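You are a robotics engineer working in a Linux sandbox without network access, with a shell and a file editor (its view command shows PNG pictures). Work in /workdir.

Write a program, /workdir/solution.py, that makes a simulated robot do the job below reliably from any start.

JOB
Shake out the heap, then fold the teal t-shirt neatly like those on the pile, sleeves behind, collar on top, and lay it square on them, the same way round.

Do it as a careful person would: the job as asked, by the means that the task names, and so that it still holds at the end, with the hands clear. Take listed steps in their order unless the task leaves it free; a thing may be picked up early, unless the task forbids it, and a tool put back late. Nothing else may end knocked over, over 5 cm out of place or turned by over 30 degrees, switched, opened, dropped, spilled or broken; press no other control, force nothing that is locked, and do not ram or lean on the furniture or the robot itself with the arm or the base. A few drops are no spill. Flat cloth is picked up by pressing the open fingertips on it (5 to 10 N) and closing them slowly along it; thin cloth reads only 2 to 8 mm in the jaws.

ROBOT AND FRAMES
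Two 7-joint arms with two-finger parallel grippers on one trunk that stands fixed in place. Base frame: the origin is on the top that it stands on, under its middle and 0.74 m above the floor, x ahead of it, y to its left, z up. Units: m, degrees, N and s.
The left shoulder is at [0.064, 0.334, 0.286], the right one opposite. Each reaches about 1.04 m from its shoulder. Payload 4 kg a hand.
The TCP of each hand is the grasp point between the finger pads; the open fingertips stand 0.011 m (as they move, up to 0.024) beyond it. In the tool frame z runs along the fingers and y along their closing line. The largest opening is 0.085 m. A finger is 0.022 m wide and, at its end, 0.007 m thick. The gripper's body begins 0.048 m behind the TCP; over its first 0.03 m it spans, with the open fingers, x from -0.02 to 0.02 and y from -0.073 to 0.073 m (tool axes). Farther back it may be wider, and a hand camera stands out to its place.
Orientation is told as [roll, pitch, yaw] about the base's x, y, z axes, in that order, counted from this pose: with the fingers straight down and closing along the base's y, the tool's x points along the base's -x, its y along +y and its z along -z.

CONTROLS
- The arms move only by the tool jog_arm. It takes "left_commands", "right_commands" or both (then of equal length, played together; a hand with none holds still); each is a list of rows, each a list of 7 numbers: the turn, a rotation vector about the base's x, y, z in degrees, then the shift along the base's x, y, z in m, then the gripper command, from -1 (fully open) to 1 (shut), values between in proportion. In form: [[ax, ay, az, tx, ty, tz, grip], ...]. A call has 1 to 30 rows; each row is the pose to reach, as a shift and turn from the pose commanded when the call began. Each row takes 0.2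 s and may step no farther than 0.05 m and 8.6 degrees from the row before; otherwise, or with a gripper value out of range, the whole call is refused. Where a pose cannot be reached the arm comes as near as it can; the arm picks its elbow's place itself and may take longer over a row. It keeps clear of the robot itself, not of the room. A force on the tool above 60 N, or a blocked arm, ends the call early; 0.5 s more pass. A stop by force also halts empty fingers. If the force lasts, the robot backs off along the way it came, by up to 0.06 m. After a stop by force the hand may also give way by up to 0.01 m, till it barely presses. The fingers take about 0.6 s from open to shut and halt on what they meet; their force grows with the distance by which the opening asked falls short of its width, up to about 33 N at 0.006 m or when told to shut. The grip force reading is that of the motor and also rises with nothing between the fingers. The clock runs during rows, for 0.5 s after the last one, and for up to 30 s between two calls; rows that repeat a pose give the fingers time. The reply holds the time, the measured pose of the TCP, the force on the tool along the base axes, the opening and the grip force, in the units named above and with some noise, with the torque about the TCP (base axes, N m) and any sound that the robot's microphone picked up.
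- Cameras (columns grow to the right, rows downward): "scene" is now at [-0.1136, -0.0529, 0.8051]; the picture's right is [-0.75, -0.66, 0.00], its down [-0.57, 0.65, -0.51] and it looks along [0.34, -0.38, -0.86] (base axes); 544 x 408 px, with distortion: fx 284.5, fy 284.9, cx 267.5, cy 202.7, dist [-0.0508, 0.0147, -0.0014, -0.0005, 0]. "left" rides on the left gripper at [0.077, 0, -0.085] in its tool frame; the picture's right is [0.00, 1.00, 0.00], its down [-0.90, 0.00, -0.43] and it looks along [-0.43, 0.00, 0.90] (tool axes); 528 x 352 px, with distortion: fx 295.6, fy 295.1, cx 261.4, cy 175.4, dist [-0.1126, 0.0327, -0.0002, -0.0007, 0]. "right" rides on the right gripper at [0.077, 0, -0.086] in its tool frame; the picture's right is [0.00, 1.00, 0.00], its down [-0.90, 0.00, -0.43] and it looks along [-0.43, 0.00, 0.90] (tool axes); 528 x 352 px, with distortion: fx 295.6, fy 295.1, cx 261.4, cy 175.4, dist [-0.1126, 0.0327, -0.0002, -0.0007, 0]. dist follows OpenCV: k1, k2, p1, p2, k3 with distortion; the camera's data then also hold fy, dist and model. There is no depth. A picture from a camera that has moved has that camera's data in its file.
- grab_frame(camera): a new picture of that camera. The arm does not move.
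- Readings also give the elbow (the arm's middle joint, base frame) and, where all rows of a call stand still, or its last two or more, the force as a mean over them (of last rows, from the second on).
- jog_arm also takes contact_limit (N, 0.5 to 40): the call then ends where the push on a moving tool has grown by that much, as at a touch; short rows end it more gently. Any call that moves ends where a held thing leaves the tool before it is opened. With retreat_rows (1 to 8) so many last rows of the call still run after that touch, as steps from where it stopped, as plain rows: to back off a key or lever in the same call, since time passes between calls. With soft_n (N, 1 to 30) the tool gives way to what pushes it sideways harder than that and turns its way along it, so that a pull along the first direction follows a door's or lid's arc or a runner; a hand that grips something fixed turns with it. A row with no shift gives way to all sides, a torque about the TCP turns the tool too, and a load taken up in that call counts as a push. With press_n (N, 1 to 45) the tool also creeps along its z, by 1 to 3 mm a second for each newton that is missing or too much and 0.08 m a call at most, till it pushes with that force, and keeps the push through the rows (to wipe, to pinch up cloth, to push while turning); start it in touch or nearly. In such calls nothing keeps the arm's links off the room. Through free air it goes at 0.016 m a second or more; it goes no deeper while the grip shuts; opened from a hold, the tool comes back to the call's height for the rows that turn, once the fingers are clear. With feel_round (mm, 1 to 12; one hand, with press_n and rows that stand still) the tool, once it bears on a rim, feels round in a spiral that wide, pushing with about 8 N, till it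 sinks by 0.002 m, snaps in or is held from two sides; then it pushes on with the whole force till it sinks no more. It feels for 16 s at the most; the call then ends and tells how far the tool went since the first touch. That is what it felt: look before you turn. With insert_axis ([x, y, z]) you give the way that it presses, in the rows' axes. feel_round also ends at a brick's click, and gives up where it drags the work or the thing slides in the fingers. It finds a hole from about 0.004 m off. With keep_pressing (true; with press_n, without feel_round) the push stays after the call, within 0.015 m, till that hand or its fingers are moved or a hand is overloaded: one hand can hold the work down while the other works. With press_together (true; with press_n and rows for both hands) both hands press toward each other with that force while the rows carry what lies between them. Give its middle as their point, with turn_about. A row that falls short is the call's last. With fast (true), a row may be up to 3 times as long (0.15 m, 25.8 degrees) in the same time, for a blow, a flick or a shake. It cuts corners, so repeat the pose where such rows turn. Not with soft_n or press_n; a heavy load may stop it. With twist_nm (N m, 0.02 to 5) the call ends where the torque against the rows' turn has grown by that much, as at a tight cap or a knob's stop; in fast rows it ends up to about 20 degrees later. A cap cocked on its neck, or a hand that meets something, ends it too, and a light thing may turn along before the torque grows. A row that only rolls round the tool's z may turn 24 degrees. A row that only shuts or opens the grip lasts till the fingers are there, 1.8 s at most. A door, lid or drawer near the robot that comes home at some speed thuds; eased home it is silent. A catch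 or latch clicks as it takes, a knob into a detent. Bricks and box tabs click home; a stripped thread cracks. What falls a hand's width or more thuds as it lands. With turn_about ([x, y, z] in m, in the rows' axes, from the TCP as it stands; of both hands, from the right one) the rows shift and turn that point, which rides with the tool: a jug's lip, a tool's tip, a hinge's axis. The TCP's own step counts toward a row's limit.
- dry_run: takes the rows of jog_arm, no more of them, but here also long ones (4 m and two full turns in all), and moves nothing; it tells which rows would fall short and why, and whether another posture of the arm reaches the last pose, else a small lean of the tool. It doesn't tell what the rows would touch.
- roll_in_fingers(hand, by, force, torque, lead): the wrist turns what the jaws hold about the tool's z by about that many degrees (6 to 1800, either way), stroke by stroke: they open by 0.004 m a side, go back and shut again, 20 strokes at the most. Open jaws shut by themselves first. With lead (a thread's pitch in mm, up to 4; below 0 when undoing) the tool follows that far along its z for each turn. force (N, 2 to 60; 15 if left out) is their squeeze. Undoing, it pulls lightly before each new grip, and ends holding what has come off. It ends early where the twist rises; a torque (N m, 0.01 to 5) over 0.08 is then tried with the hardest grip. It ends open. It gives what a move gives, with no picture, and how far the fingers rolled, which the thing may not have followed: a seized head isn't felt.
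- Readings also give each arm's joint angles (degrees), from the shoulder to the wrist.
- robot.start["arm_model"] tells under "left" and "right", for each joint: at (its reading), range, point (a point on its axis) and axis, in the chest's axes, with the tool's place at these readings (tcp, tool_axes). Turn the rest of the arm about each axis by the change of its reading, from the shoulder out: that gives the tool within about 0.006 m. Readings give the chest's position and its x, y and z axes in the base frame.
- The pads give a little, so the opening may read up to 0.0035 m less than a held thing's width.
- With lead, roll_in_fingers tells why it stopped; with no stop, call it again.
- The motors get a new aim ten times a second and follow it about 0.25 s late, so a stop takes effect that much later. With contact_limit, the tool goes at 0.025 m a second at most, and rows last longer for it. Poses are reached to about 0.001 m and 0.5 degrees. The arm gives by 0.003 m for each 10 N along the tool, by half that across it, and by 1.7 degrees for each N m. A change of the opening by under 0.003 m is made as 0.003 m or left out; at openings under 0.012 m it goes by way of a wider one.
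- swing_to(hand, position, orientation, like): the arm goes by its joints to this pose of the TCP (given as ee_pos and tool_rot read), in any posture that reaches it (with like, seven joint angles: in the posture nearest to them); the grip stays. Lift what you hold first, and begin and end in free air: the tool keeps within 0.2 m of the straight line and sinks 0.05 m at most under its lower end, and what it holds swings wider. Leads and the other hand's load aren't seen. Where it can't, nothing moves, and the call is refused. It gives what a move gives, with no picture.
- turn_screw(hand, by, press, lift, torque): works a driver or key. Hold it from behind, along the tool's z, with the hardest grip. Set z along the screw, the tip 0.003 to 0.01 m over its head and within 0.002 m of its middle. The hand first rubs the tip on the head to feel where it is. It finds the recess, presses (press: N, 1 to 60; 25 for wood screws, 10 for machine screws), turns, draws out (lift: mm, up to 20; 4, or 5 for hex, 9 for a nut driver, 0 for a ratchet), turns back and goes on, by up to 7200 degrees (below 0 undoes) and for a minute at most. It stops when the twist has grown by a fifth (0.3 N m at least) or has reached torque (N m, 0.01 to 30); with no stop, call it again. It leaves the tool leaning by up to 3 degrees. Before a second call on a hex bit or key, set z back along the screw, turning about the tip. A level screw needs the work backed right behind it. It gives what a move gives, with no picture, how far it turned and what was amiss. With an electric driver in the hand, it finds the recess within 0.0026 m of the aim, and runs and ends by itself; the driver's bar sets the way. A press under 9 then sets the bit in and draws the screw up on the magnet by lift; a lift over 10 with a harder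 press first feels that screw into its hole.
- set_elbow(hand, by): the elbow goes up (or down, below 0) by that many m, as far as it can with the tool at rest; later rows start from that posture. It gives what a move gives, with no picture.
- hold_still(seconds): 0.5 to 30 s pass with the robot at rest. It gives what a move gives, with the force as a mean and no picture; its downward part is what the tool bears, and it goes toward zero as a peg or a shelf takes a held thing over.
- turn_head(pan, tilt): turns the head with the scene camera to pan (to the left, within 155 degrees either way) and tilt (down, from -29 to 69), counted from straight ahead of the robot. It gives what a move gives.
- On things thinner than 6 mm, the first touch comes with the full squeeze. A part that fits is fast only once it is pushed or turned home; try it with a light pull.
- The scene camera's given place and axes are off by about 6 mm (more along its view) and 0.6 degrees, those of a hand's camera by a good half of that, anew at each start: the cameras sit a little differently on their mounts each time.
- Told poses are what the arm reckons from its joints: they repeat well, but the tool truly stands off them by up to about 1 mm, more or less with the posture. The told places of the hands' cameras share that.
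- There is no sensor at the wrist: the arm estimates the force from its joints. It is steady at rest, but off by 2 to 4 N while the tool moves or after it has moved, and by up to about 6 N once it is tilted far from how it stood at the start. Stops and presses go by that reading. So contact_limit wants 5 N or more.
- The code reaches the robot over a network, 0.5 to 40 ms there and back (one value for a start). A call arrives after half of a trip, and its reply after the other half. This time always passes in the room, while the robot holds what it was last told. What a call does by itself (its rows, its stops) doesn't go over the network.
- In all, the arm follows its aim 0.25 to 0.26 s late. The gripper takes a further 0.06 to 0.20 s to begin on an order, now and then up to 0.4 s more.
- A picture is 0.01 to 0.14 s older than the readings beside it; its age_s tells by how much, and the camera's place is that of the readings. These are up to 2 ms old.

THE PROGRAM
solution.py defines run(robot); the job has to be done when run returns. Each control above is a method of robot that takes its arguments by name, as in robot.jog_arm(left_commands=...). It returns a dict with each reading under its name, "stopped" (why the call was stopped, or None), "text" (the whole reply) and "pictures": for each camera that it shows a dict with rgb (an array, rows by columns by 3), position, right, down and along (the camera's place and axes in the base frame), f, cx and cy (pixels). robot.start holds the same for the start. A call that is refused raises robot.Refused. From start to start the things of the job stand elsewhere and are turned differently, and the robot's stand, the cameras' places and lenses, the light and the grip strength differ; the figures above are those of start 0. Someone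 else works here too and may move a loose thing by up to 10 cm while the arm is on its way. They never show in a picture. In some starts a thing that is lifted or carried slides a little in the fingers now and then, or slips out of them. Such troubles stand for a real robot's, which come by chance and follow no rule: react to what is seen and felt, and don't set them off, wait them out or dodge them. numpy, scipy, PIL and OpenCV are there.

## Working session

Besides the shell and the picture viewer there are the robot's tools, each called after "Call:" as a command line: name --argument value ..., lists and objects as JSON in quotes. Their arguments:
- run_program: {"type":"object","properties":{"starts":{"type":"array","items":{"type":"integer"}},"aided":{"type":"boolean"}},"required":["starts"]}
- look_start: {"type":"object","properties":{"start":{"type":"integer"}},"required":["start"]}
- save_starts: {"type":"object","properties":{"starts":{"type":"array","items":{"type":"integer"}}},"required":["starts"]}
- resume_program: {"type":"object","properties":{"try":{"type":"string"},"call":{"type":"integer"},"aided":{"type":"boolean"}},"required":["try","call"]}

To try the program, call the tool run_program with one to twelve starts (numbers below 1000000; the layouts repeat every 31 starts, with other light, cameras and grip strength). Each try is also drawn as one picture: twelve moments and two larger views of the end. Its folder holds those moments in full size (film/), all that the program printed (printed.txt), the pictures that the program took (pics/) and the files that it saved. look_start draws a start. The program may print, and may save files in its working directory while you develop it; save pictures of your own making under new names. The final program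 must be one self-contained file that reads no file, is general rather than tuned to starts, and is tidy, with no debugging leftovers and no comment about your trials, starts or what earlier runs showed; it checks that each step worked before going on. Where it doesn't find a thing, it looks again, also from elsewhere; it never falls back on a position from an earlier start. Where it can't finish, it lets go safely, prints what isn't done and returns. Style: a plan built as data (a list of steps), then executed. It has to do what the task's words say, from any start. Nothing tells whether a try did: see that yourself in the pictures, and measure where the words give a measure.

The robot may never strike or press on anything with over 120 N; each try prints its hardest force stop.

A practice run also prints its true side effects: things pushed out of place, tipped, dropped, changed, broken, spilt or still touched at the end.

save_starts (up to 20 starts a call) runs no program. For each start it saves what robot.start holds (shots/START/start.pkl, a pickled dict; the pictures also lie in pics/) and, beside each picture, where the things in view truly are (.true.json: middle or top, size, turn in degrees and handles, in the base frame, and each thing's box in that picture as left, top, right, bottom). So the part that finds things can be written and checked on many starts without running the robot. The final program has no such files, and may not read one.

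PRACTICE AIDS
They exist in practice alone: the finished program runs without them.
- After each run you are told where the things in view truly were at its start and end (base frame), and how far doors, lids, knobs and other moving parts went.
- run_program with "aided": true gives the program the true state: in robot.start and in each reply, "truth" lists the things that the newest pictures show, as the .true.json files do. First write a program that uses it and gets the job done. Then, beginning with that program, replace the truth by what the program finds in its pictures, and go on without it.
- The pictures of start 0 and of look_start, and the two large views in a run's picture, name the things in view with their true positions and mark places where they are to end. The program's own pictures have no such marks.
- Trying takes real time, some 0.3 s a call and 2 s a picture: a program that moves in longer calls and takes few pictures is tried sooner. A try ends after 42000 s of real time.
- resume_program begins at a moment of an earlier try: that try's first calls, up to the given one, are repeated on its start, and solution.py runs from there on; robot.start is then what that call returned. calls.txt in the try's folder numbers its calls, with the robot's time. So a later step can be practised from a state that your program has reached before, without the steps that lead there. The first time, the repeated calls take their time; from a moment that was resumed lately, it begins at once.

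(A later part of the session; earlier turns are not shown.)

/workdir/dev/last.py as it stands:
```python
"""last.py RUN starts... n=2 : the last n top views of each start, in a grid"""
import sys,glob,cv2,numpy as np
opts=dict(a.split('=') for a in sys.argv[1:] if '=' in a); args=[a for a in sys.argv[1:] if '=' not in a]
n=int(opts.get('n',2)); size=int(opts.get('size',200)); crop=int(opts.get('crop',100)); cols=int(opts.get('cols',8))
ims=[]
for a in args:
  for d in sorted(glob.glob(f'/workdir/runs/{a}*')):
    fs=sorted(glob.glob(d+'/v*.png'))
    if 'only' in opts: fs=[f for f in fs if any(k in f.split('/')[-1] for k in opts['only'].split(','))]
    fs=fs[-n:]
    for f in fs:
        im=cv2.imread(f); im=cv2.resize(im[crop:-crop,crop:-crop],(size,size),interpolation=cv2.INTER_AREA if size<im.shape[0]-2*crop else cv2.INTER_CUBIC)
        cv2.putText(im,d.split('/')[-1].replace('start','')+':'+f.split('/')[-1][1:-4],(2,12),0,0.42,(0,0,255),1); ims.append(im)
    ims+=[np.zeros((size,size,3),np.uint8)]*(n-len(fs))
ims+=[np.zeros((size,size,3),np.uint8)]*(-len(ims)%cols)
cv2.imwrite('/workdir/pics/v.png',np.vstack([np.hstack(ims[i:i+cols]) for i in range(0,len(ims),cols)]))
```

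Call:
run_program --starts '[656,664,668,659,665,667,677,652,669,654,651,679]' --aided true

```text
start 656: the program ran to its end; ended at 476 s after 183 calls; force stops 0; side effects: none; picture: runs/037_start656/film.png
truly, at the start (base frame, m): teal t-shirt middle [0.587, 0.054, 0.031], its own corners (two of the hem, then the upper outer ends) [[0.573, 0.13, 0.001], [0.589, 0.059, 0.002], [0.491, -0.006, 0.001], [0.657, 0.114, 0.001]], the middle of its top edge [0.571, -0.033, 0.005], 21% lying open; folded teal t-shirt middle [0.596, -0.239, 0.031], turned 180.0 degrees; folded teal t-shirt middle [0.586, -0.238, 0.01], turned 177.0 degrees
truly, at the end (base frame, m): teal t-shirt middle [0.59, -0.218, 0.056], its own corners (two of the hem, then the upper outer ends) [[0.643, -0.286, 0.046], [0.584, -0.277, 0.048], [0.582, -0.239, 0.052], [0.544, -0.274, 0.067]], the middle of its top edge [0.587, -0.333, 0.043], 29% lying open; folded teal t-shirt middle [0.596, -0.239, 0.031], turned 180.0 degrees; folded teal t-shirt middle [0.586, -0.238, 0.01], turned 177.0 degrees

start 664: the program ran to its end; ended at 404 s after 143 calls; force stops 0; side effects: none; picture: runs/037_start664/film.png
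truly, at the start (base frame, m): teal t-shirt middle [0.509, 0.074, 0.031], its own corners (two of the hem, then the upper outer ends) [[0.5, 0.151, 0.001], [0.511, 0.079, 0.002], [0.409, 0.02, 0.001], [0.583, 0.13, 0.001]], the middle of its top edge [0.488, -0.012, 0.005], 20% lying open; folded teal t-shirt middle [0.578, -0.238, 0.031], turned -179.0 degrees; folded teal t-shirt middle [0.569, -0.237, 0.01], turned 178.0 degrees
truly, at the end (base frame, m): teal t-shirt middle [0.586, -0.227, 0.055], its own corners (two of the hem, then the upper outer ends) [[0.626, -0.297, 0.052], [0.564, -0.292, 0.045], [0.54, -0.265, 0.054], [0.578, -0.298, 0.065]], the middle of its top edge [0.591, -0.332, 0.043], 28% lying open; folded teal t-shirt middle [0.578, -0.238, 0.031], turned -179.0 degrees; folded teal t-shirt middle [0.569, -0.237, 0.01], turned 178.0 degrees

start 668: the program ran to its end; ended at 411 s after 160 calls; force stops 0; side effects: none; picture: runs/037_start668/film.png
truly, at the start (base frame, m): teal t-shirt middle [0.523, 0.077, 0.031], its own corners (two of the hem, then the upper outer ends) [[0.525, 0.155, 0.001], [0.526, 0.082, 0.002], [0.416, 0.038, 0.001], [0.604, 0.122, 0.001]], the middle of its top edge [0.489, -0.004, 0.005], 20% lying open; folded teal t-shirt middle [0.503, -0.241, 0.031], turned 176.0 degrees; folded teal t-shirt middle [0.49, -0.239, 0.01], turned 173.0 degrees
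truly, at the end (base frame, m): teal t-shirt middle [0.508, -0.227, 0.057], its own corners (two of the hem, then the upper outer ends) [[0.578, -0.293, 0.043], [0.456, -0.279, 0.048], [0.518, -0.261, 0.043], [0.523, -0.272, 0.056]], the middle of its top edge [0.508, -0.344, 0.043], 30% lying open; folded teal t-shirt middle [0.503, -0.241, 0.031], turned 176.0 degrees; folded teal t-shirt middle [0.49, -0.239, 0.01], turned 173.0 degrees

start 659: the program ran to its end; ended at 422 s after 160 calls; force stops 0; side effects: none; picture: runs/037_start659/film.png
truly, at the start (base frame, m): teal t-shirt middle [0.497, 0.089, 0.031], its own corners (two of the hem, then the upper outer ends) [[0.483, 0.165, 0.001], [0.499, 0.094, 0.002], [0.401, 0.028, 0.001], [0.567, 0.15, 0.001]], the middle of its top edge [0.481, 0.002, 0.005], 20% lying open; folded teal t-shirt middle [0.472, -0.235, 0.031], turned 179.0 degrees; folded teal t-shirt middle [0.462, -0.233, 0.01], turned 176.0 degrees
truly, at the end (base frame, m): teal t-shirt middle [0.469, -0.232, 0.056], its own corners (two of the hem, then the upper outer ends) [[0.509, -0.282, 0.05], [0.428, -0.254, 0.056], [0.465, -0.279, 0.05], [0.483, -0.273, 0.062]], the middle of its top edge [0.464, -0.356, 0.023], 31% lying open; folded teal t-shirt middle [0.472, -0.235, 0.031], turned 179.0 degrees; folded teal t-shirt middle [0.462, -0.233, 0.01], turned 176.0 degrees

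start 665: the program ran to its end; ended at 611 s after 212 calls; force stops 0; side effects: none; picture: runs/037_start665/film.png
truly, at the start (base frame, m): teal t-shirt middle [0.206, 0.43, 0.031], its own corners (two of the hem, then the upper outer ends) [[0.128, 0.426, 0.001], [0.2, 0.433, 0.002], [0.253, 0.327, 0.001], [0.154, 0.507, 0.001]], the middle of its top edge [0.29, 0.403, 0.005], 20% lying open; folded teal t-shirt middle [0.476, 0.387, 0.031], turned -91.0 degrees; folded teal t-shirt middle [0.474, 0.377, 0.01], turned -93.0 degrees; green rinsing cup middle [0.45, -0.285, 0.03], turned -90.0 degrees; red class paint pot middle [0.38, -0.292, 0.022], turned -90.0 degrees
truly, at the end (base frame, m): teal t-shirt middle [0.401, 0.121, 0.012], its own corners (two of the hem, then the upper outer ends) [[0.658, 0.128, 0.003], [0.463, -0.122, 0.009], [0.167, 0.083, 0.007], [0.417, 0.336, 0.046]], the middle of its top edge [0.298, 0.194, 0.002], 73% lying open; folded teal t-shirt middle [0.476, 0.387, 0.031], turned -91.0 degrees; folded teal t-shirt middle [0.474, 0.377, 0.01], turned -93.0 degrees; blue class paint pot middle [0.2, -0.292, 0.022], turned -90.0 degrees; black class paint pot middle [0.26, -0.292, 0.022], turned -90.0 degrees; white class paint pot middle [0.32, -0.292, 0.022], turned -90.0 degrees

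start 667: the program ran to its end; ended at 409 s after 155 calls; force stops 0; side effects: none; picture: runs/037_start667/film.png
truly, at the start (base frame, m): teal t-shirt middle [0.142, 0.108, 0.031], its own corners (two of the hem, then the upper outer ends) [[0.086, 0.162, 0.001], [0.141, 0.114, 0.002], [0.099, 0.003, 0.001], [0.164, 0.198, 0.001]], the middle of its top edge [0.179, 0.028, 0.005], 20% lying open; folded teal t-shirt middle [0.372, -0.097, 0.031], turned -142.0 degrees; folded teal t-shirt middle [0.36, -0.106, 0.01], turned -145.0 degrees
truly, at the end (base frame, m): teal t-shirt middle [0.356, -0.068, 0.06], its own corners (two of the hem, then the upper outer ends) [[0.392, -0.123, 0.06], [0.351, -0.123, 0.058], [0.321, -0.085, 0.052], [0.394, -0.068, 0.062]], the middle of its top edge [0.418, -0.149, 0.043], 23% lying open

start 677: the program ran to its end; ended at 390 s after 141 calls; force stops 0; side effects: none; picture: runs/037_start677/film.png
truly, at the start (base frame, m): teal t-shirt middle [0.157, 0.122, 0.031], its own corners (two of the hem, then the upper outer ends) [[0.12, 0.19, 0.001], [0.157, 0.128, 0.002], [0.084, 0.035, 0.001], [0.205, 0.201, 0.001]], the middle of its top edge [0.168, 0.034, 0.005], 20% lying open; folded teal t-shirt middle [0.349, -0.104, 0.031], turned -127.0 degrees; folded teal t-shirt middle [0.348, -0.108, 0.01], turned -130.0 degrees
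truly, at the end (base frame, m): teal t-shirt middle [0.345, -0.094, 0.057], its own corners (two of the hem, then the upper outer ends) [[0.384, -0.123, 0.053], [0.369, -0.137, 0.05], [0.337, -0.154, 0.059], [0.397, -0.089, 0.058]], the middle of its top edge [0.443, -0.164, 0.045], 28% lying open

start 652: the program ran to its end; ended at 451 s after 167 calls; force stops 0; side effects: none; picture: runs/037_start652/film.png
truly, at the start (base frame, m): teal t-shirt middle [0.184, 0.133, 0.031], its own corners (two of the hem, then the upper outer ends) [[0.118, 0.176, 0.001], [0.181, 0.139, 0.002], [0.162, 0.022, 0.001], [0.188, 0.226, 0.001]], the middle of its top edge [0.236, 0.062, 0.005], 20% lying open; folded teal t-shirt middle [0.359, -0.109, 0.031], turned -137.0 degrees; folded teal t-shirt middle [0.35, -0.116, 0.01], turned -140.0 degrees
truly, at the end (base frame, m): teal t-shirt middle [0.337, -0.106, 0.056], its own corners (two of the hem, then the upper outer ends) [[0.394, -0.155, 0.048], [0.341, -0.168, 0.046], [0.376, -0.155, 0.055], [0.344, -0.183, 0.053]], the middle of its top edge [0.424, -0.18, 0.044], 29% lying open

start 669: the program ran to its end; ended at 374 s after 139 calls; force stops 0; side effects: none; picture: runs/037_start669/film.png
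truly, at the start (base frame, m): teal t-shirt middle [0.152, 0.143, 0.031], its own corners (two of the hem, then the upper outer ends) [[0.082, 0.178, 0.001], [0.149, 0.148, 0.002], [0.141, 0.03, 0.001], [0.146, 0.235, 0.001]], the middle of its top edge [0.21, 0.077, 0.005], 21% lying open; folded teal t-shirt middle [0.385, -0.098, 0.031], turned -137.0 degrees; folded teal t-shirt middle [0.377, -0.104, 0.01], turned -139.0 degrees
truly, at the end (base frame, m): teal t-shirt middle [0.38, -0.087, 0.058], its own corners (two of the hem, then the upper outer ends) [[0.427, -0.121, 0.045], [0.413, -0.129, 0.048], [0.358, -0.14, 0.056], [0.411, -0.08, 0.054]], the middle of its top edge [0.45, -0.182, 0.044], 26% lying open

start 654: the program ran to its end; ended at 385 s after 144 calls; force stops 0; side effects: none; picture: runs/037_start654/film.png
truly, at the start (base frame, m): teal t-shirt middle [0.18, 0.149, 0.031], its own corners (two of the hem, then the upper outer ends) [[0.12, 0.198, 0.001], [0.178, 0.155, 0.002], [0.147, 0.041, 0.001], [0.194, 0.241, 0.001]], the middle of its top edge [0.225, 0.073, 0.005], 20% lying open; folded teal t-shirt middle [0.32, -0.06, 0.031], turned -126.0 degrees; folded teal t-shirt middle [0.32, -0.063, 0.01], turned -129.0 degrees
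truly, at the end (base frame, m): teal t-shirt middle [0.308, -0.069, 0.059], its own corners (two of the hem, then the upper outer ends) [[0.354, -0.101, 0.046], [0.326, -0.146, 0.045], [0.356, -0.063, 0.053], [0.329, -0.094, 0.066]], the middle of its top edge [0.402, -0.139, 0.042], 26% lying open

start 651: the program ran to its end; ended at 418 s after 149 calls; force stops 0; side effects: none; picture: runs/037_start651/film.png
truly, at the start (base frame, m): teal t-shirt middle [0.439, -0.367, 0.031], its own corners (two of the hem, then the upper outer ends) [[0.467, -0.294, 0.001], [0.444, -0.363, 0.002], [0.326, -0.368, 0.001], [0.531, -0.352, 0.001]], the middle of its top edge [0.38, -0.432, 0.005], 21% lying open; folded teal t-shirt middle [0.241, -0.564, 0.031], turned 128.0 degrees; folded teal t-shirt middle [0.233, -0.552, 0.01], turned 125.0 degrees
truly, at the end (base frame, m): teal t-shirt middle [0.256, -0.551, 0.057], its own corners (two of the hem, then the upper outer ends) [[0.21, -0.621, 0.045], [0.217, -0.58, 0.05], [0.25, -0.561, 0.047], [0.25, -0.583, 0.067]], the middle of its top edge [0.173, -0.623, 0.043], 26% lying open; folded teal t-shirt middle [0.246, -0.569, 0.031], turned 133.0 degrees; folded teal t-shirt middle [0.242, -0.562, 0.01], turned 132.0 degrees

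start 679: the program ran to its end; ended at 419 s after 148 calls; force stops 0; side effects: none; picture: runs/037_start679/film.png
truly, at the start (base frame, m): teal t-shirt middle [0.52, -0.374, 0.031], its own corners (two of the hem, then the upper outer ends) [[0.541, -0.299, 0.001], [0.524, -0.37, 0.002], [0.407, -0.385, 0.001], [0.61, -0.351, 0.001]], the middle of its top edge [0.467, -0.444, 0.005], 21% lying open; folded teal t-shirt middle [0.286, -0.557, 0.031], turned 138.0 degrees; folded teal t-shirt middle [0.281, -0.553, 0.01], turned 136.0 degrees
truly, at the end (base frame, m): teal t-shirt middle [0.297, -0.546, 0.057], its own corners (two of the hem, then the upper outer ends) [[0.285, -0.618, 0.054], [0.225, -0.57, 0.05], [0.252, -0.53, 0.052], [0.309, -0.591, 0.06]], the middle of its top edge [0.231, -0.635, 0.045], 27% lying open; folded teal t-shirt middle [0.296, -0.558, 0.031], turned 144.0 degrees; folded teal t-shirt middle [0.295, -0.557, 0.01], turned 142.0 degrees
```

```bash
cd /workdir; for d in runs/037_*; do echo == $d L$(( ${d##*start} % 31 )); grep -E "front near|truly|front up|RESULT|TROUBLE|CAP" $d/log.txt | cut -c1-130; done; cd dev; python3 last.py 037 n=1 only=check size=340 crop=115 cols=4
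```

```text
== runs/037_start651 L0
 162.1   883    front near False [0.399, -0.088, 0.35, 57.448, 0.405]
 162.1   883    truly near False [0.46, 0.299, 0.02, 0.393]
 178.3  1082    front up False
 388.2  2452    RESULT (0.013, -0.002, -0.008, -6.0, 0.135)
== runs/037_start652 L1
 167.1   696    front near True [0.421, -0.048, 0.352, 41.559, 0.425]
 167.1   696    truly near True [0.29, 0.438, 0.42, 0.024]
 184.6   884    front up False
 390.3  2848    RESULT (0.012, 0.012, 0.02, 6.0, 0.138)
 403.0  2857 TROUBLE its collar isn't in the middle -> top l w0.0304 g0 z0.270 F[2.1, -0.6, -0.2] r w0.0850 g0 z0.247 F[-0.4, -0.2
 439.9  3058    RESULT (0.022, 0.004, 0.004, -5.0, 0.141)
== runs/037_start654 L3
 179.8   937    front near False [0.342, 0.008, 0.353, 53.483, 0.422]
 179.8   937    truly near True [0.29, 0.436, 0.404, 0.021]
 189.0  1114    front up False
 371.1  2746    RESULT (0.01, 0.022, -0.008, -4.0, 0.154)
== runs/037_start656 L5
 148.1   747    front near True [0.502, 0.148, 0.349, -30.44, 0.435]
 148.1   747    truly near True [0.295, 0.446, 0.431, 0.018]
 164.6   944    front up False
 214.8  1538 TROUBLE I can't make out the shirt's sides -> unfold l w0.0851 g0 z0.270 F[0.6, -0.8, -0.2] r w0.0851 g0 z0.456 F[0.8
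 244.6  1903    front near False [0.503, 0.149, 0.433, -30.168, 0.425]
 244.6  1903    truly near True [0.316, 0.488, 0.398, 0.016]
 261.3  2014    front up False
 464.1  3071    RESULT (0.01, 0.007, -0.007, 0.0, 0.128)
== runs/037_start659 L8
 165.1  1104    front near False [0.392, 0.017, 0.353, 57.853, 0.424]
 165.1  1104    truly near True [0.292, 0.442, 0.408, 0.017]
 189.4  1313    front up False
 332.0  2148 TROUBLE the left hand caught no cloth -> None l w0.0000 g17 z0.028 F[-0.1, -1.5, 6.8] r w0.0044 g21 z0.028 F[0.4, 1.7
 409.1  2811    RESULT (0.016, 0.039, -0.006, 0.0, 0.118)
== runs/037_start664 L13
 161.9  1106    front near True [0.366, 0.068, 0.352, 60.847, 0.426]
 161.9  1106    truly near True [0.293, 0.444, 0.408, 0.018]
 179.3  1296    front up False
 392.1  2981    RESULT (0.024, 0.006, 0.011, 5.0, 0.148)
== runs/037_start665 L14
 173.9   822    front near True [0.424, 0.089, 0.35, -41.184, 0.436]
 173.9   822    truly near True [0.295, 0.447, 0.427, 0.017]
 193.0  1004    front up False
 377.5  2440 TROUBLE it hasn't come out the size of those on the pile -> unfold l w0.0847 g0 z0.395 F[-0.1, 1.6, 0.3] r w0.0216 g0
 404.6  2554 TROUBLE the left hand caught no cloth -> None l w0.0000 g36 z0.026 F[-1.6, -0.5, 6.8] r w0.0036 g41 z0.032 F[0.8, -0.
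 501.3  3299    front near False [0.424, 0.089, 0.433, -41.43, 0.406]
 501.3  3299    truly near True [0.062, 0.209, 0.407, 0.271]
 517.1  3355    front up False
 566.3  3511 TROUBLE it wasn't held by its hem -> shake l w0.0847 g0 z0.454 F[0.8, -0.8, 1.3] r w0.0852 g0 z0.270 F[1.2, -1.3, -0.
 605.3  3656    front near False [0.424, 0.089, 0.431, -41.543, 0.503]
 605.3  3656    truly near True [0.309, 0.492, 0.508, 0.025]
 611.2  3706 TIME CAP
== runs/037_start667 L16
 158.8   730    front near True [0.365, -0.001, 0.352, 46.412, 0.409]
 158.8   730    truly near True [0.282, 0.431, 0.399, 0.029]
 176.0   927    front up False
 194.4  1019 TROUBLE the right hand caught no cloth -> None l w0.0032 g41 z0.026 F[-2.4, -1.2, 7.1] r w0.0000 g28 z0.026 F[0.1, -0
 214.4  1137    front up False
 394.6  2810    RESULT (0.013, -0.018, 0.002, 1.0, 0.143)
== runs/037_start668 L17
 147.6   747    front near True [0.444, 0.129, 0.351, -23.771, 0.341]
 147.6   747    truly near True [0.261, 0.405, 0.37, 0.049]
 160.5   960    front up True
 208.2  1497 TROUBLE the shirt lies face up -> spread l w0.0304 g0 z0.270 F[-1.5, -2.2, 0.5] r w0.0850 g0 z0.447 F[-0.2, -1.7, -1.
 211.6  1501    front up True
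 397.2  2802    RESULT (0.015, 0.012, 0.012, 1.0, 0.143)
== runs/037_start669 L18
 173.8  1167    front near False [0.39, -0.033, 0.353, 42.502, 0.411]
 173.8  1167    truly near True [0.286, 0.43, 0.408, 0.029]
 191.3  1390    front up False
 359.9  2748    RESULT (0.011, 0.02, -0.004, -6.0, 0.146)
== runs/037_start677 L26
 182.9   901    front near True [0.39, -0.046, 0.355, 52.568, 0.457]
 182.9   901    truly near True [0.299, 0.451, 0.451, 0.028]
 199.4  1082    front up False
 375.9  2730    RESULT (0.008, 0.026, 0.008, -3.0, 0.119)
== runs/037_start679 L28
 166.1  1101    front near False [0.358, -0.052, 0.355, -61.657, 0.417]
 166.1  1101    truly near False [0.468, 0.295, 0.031, 0.411]
 180.3  1373    front up False
 391.2  2739    RESULT (0.005, 0.014, -0.01, -2.0, 0.135)
```

View /workdir/pics/v.png

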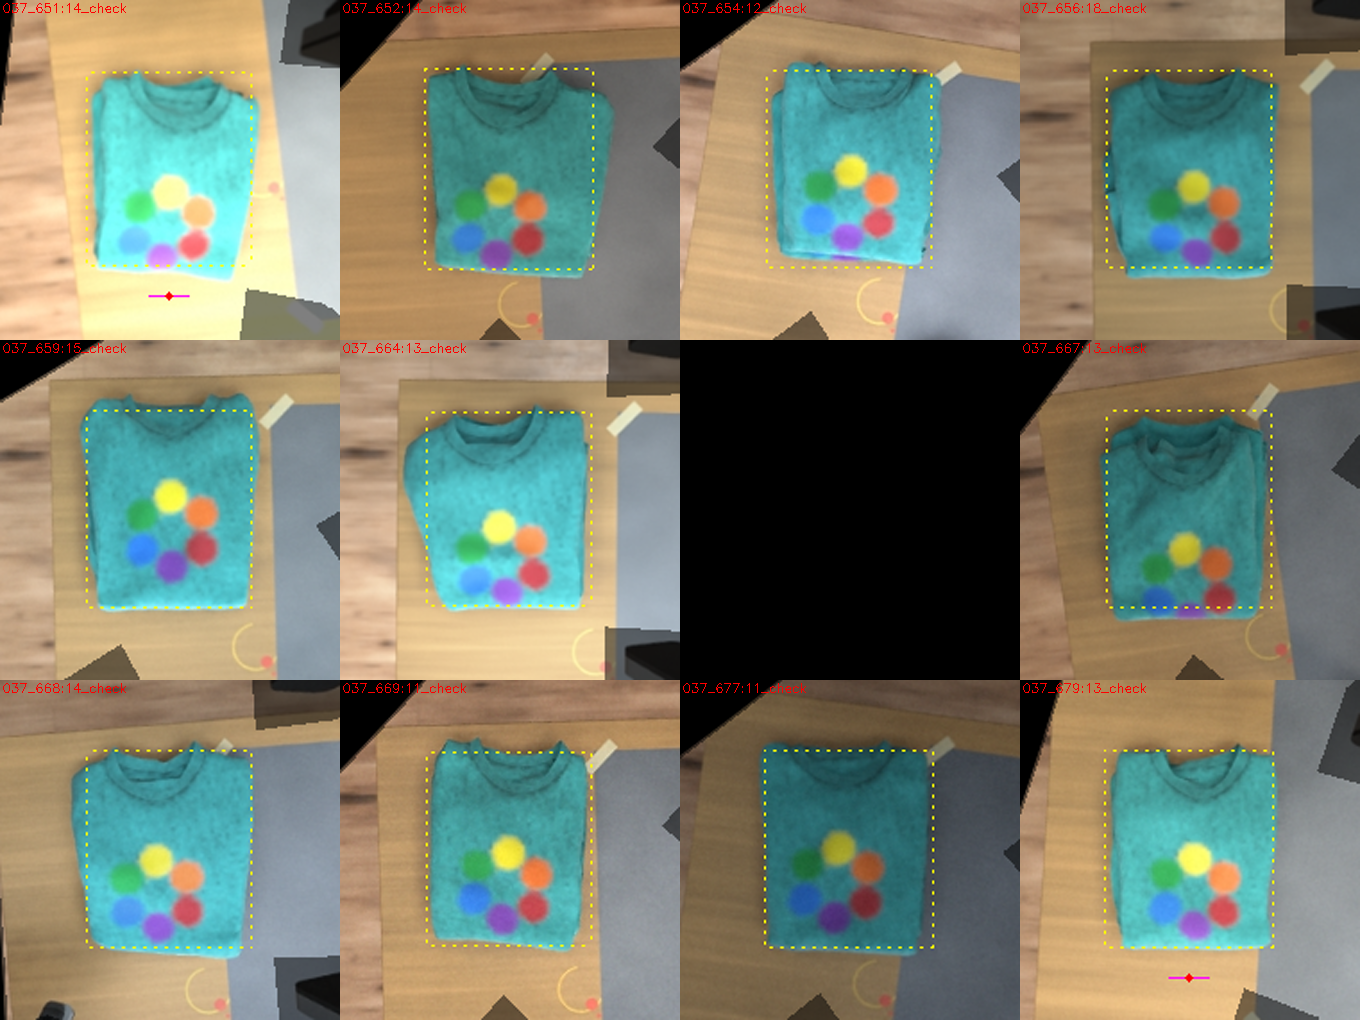

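```bash
cd /workdir/src; wc -l *.py | tail -30; cat g_plan.py
```

```text
   552 f_steps.py
    79 g_plan.py
    14 t_lib.py
   129 t_mock.py
    15 t_plan.py
    21 t_state.py
     0 v0.py
    38 v1.py
     8 v10.py
    26 v11.py
     4 v12.py
     1 v13.py
     1 v14.py
     1 v15.py
     3 v16.py
     1 v17.py
     4 v18.py
    27 v19.py
     9 v2.py
    35 v20.py
     8 v21.py
    16 v3.py
     8 v4.py
    13 v5.py
    17 v6.py
    10 v7.py
    12 v8.py
    19 v9.py
   151 z_dev.py
  2503 total


# ---------------------------------------------------------------- the plan

@dataclass
class Step:
    name: str
    aim: str
    action: object
    fallback: str               # the step to go back to, unless the trouble names another
    arguments: tuple = ()
    needed: object = bool       # whether the job, as it stands, calls for the step


def beside_pile(job):
    """Where there is no room beside it, the shirt is folded on the pile itself."""
    return not job.on_pile


def carried_there(job):
    return job.collar and job.on_pile and not raised_by(job.pile, job.flat)


PLAN = [
    Step('ready', 'bring the arms into their working posture', Job.rest, 'cameras'),
    Step('cameras', "find how the hands' cameras sit", Job.calibrate, 'find'),
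    Step('find', 'find the heap and the pile', Job.find, 'find'),
    Step('unstack', 'take a badly folded shirt off the pile', Job.unstack, 'find', needed=carried_there),
    Step('unfold', 'undo a fold that went wrong', Job.unfold, 'shake', needed=lambda job: job.collar),
    Step('shake', 'shake out the heap', Job.shake_out, 'shake'),
    Step('room', 'have the pile where it stood', Job.return_pile, 'spread', needed=lambda job: job.home),
    Step('spread', 'lay the shirt out face down', Job.spread, 'shake'),
    Step('measure', 'see that it lies flat', Job.measure_flat, 'shake'),
    Step('left side', 'fold one side and its sleeve onto the back', Job.fold_side, 'measure', (1,)),
    Step('right side', 'fold the other side onto the back', Job.fold_side, 'unfold', (-1,)),
    Step('trim', 'tuck in what sticks out', Job.trim, 'half'),
    Step('half', 'fold it in half, collar on top', Job.fold_half, 'unfold'),
    Step('fetch', 'have the pile within reach of both hands', Job.fetch_pile, 'fetch', needed=beside_pile),
    Step('size', "see that it has the pile's size", Job.measure_folded, 'unfold', needed=beside_pile),
    Step('top', 'see how it lies on the pile', Job.measure_stacked, 'unfold', needed=lambda job: job.on_pile),
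    Step('stack', 'lift it by its fold and lay it square on the pile', Job.stack, 'size'),
    Step('check', 'see that it lies square on the pile', Job.check_stack, 'unstack'),
    Step('return', 'leave the pile where it stood', Job.return_pile, 'return', needed=lambda job: job.home),
    Step('clear', 'take the hands away', Job.rest, 'clear'),
]
MOST_SETBACKS = 15
PATIENCE = 1800             # seconds, after which a setback ends the work


def attempt(job, step):
    try:
        if step.needed(job):
            step.action(job, *step.arguments)
    except (ValueError, IndexError) as error:       # an edge was measured where none is to be seen
        raise Trouble("I can't make sense of what I see", 'find') from error


def run(robot):
    job, names = Job(robot), [step.name for step in PLAN]
    index = setbacks = 0
    while index < len(PLAN):
        step = PLAN[index]
        try:
            attempt(job, step)
            index, job.deeper = index + 1, 0.0
        except Trouble as trouble:
            setbacks += 1
            with suppress(Trouble):
                job.let_go()
            if setbacks > MOST_SETBACKS or job.rig.state['time_s'] > PATIENCE:
                with suppress(Trouble):
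                    job.return_pile()
                left = [later.aim for later in PLAN[index:] if later.needed(job)]
                print(f'Giving up, as {trouble}. Not done:', '; '.join(left))
                return
            if isinstance(trouble, Missed) and job.deeper < 0.03:
                job.deeper += 0.012
            else:
                index, job.deeper = names.index(trouble.then or step.fallback), 0.0
```

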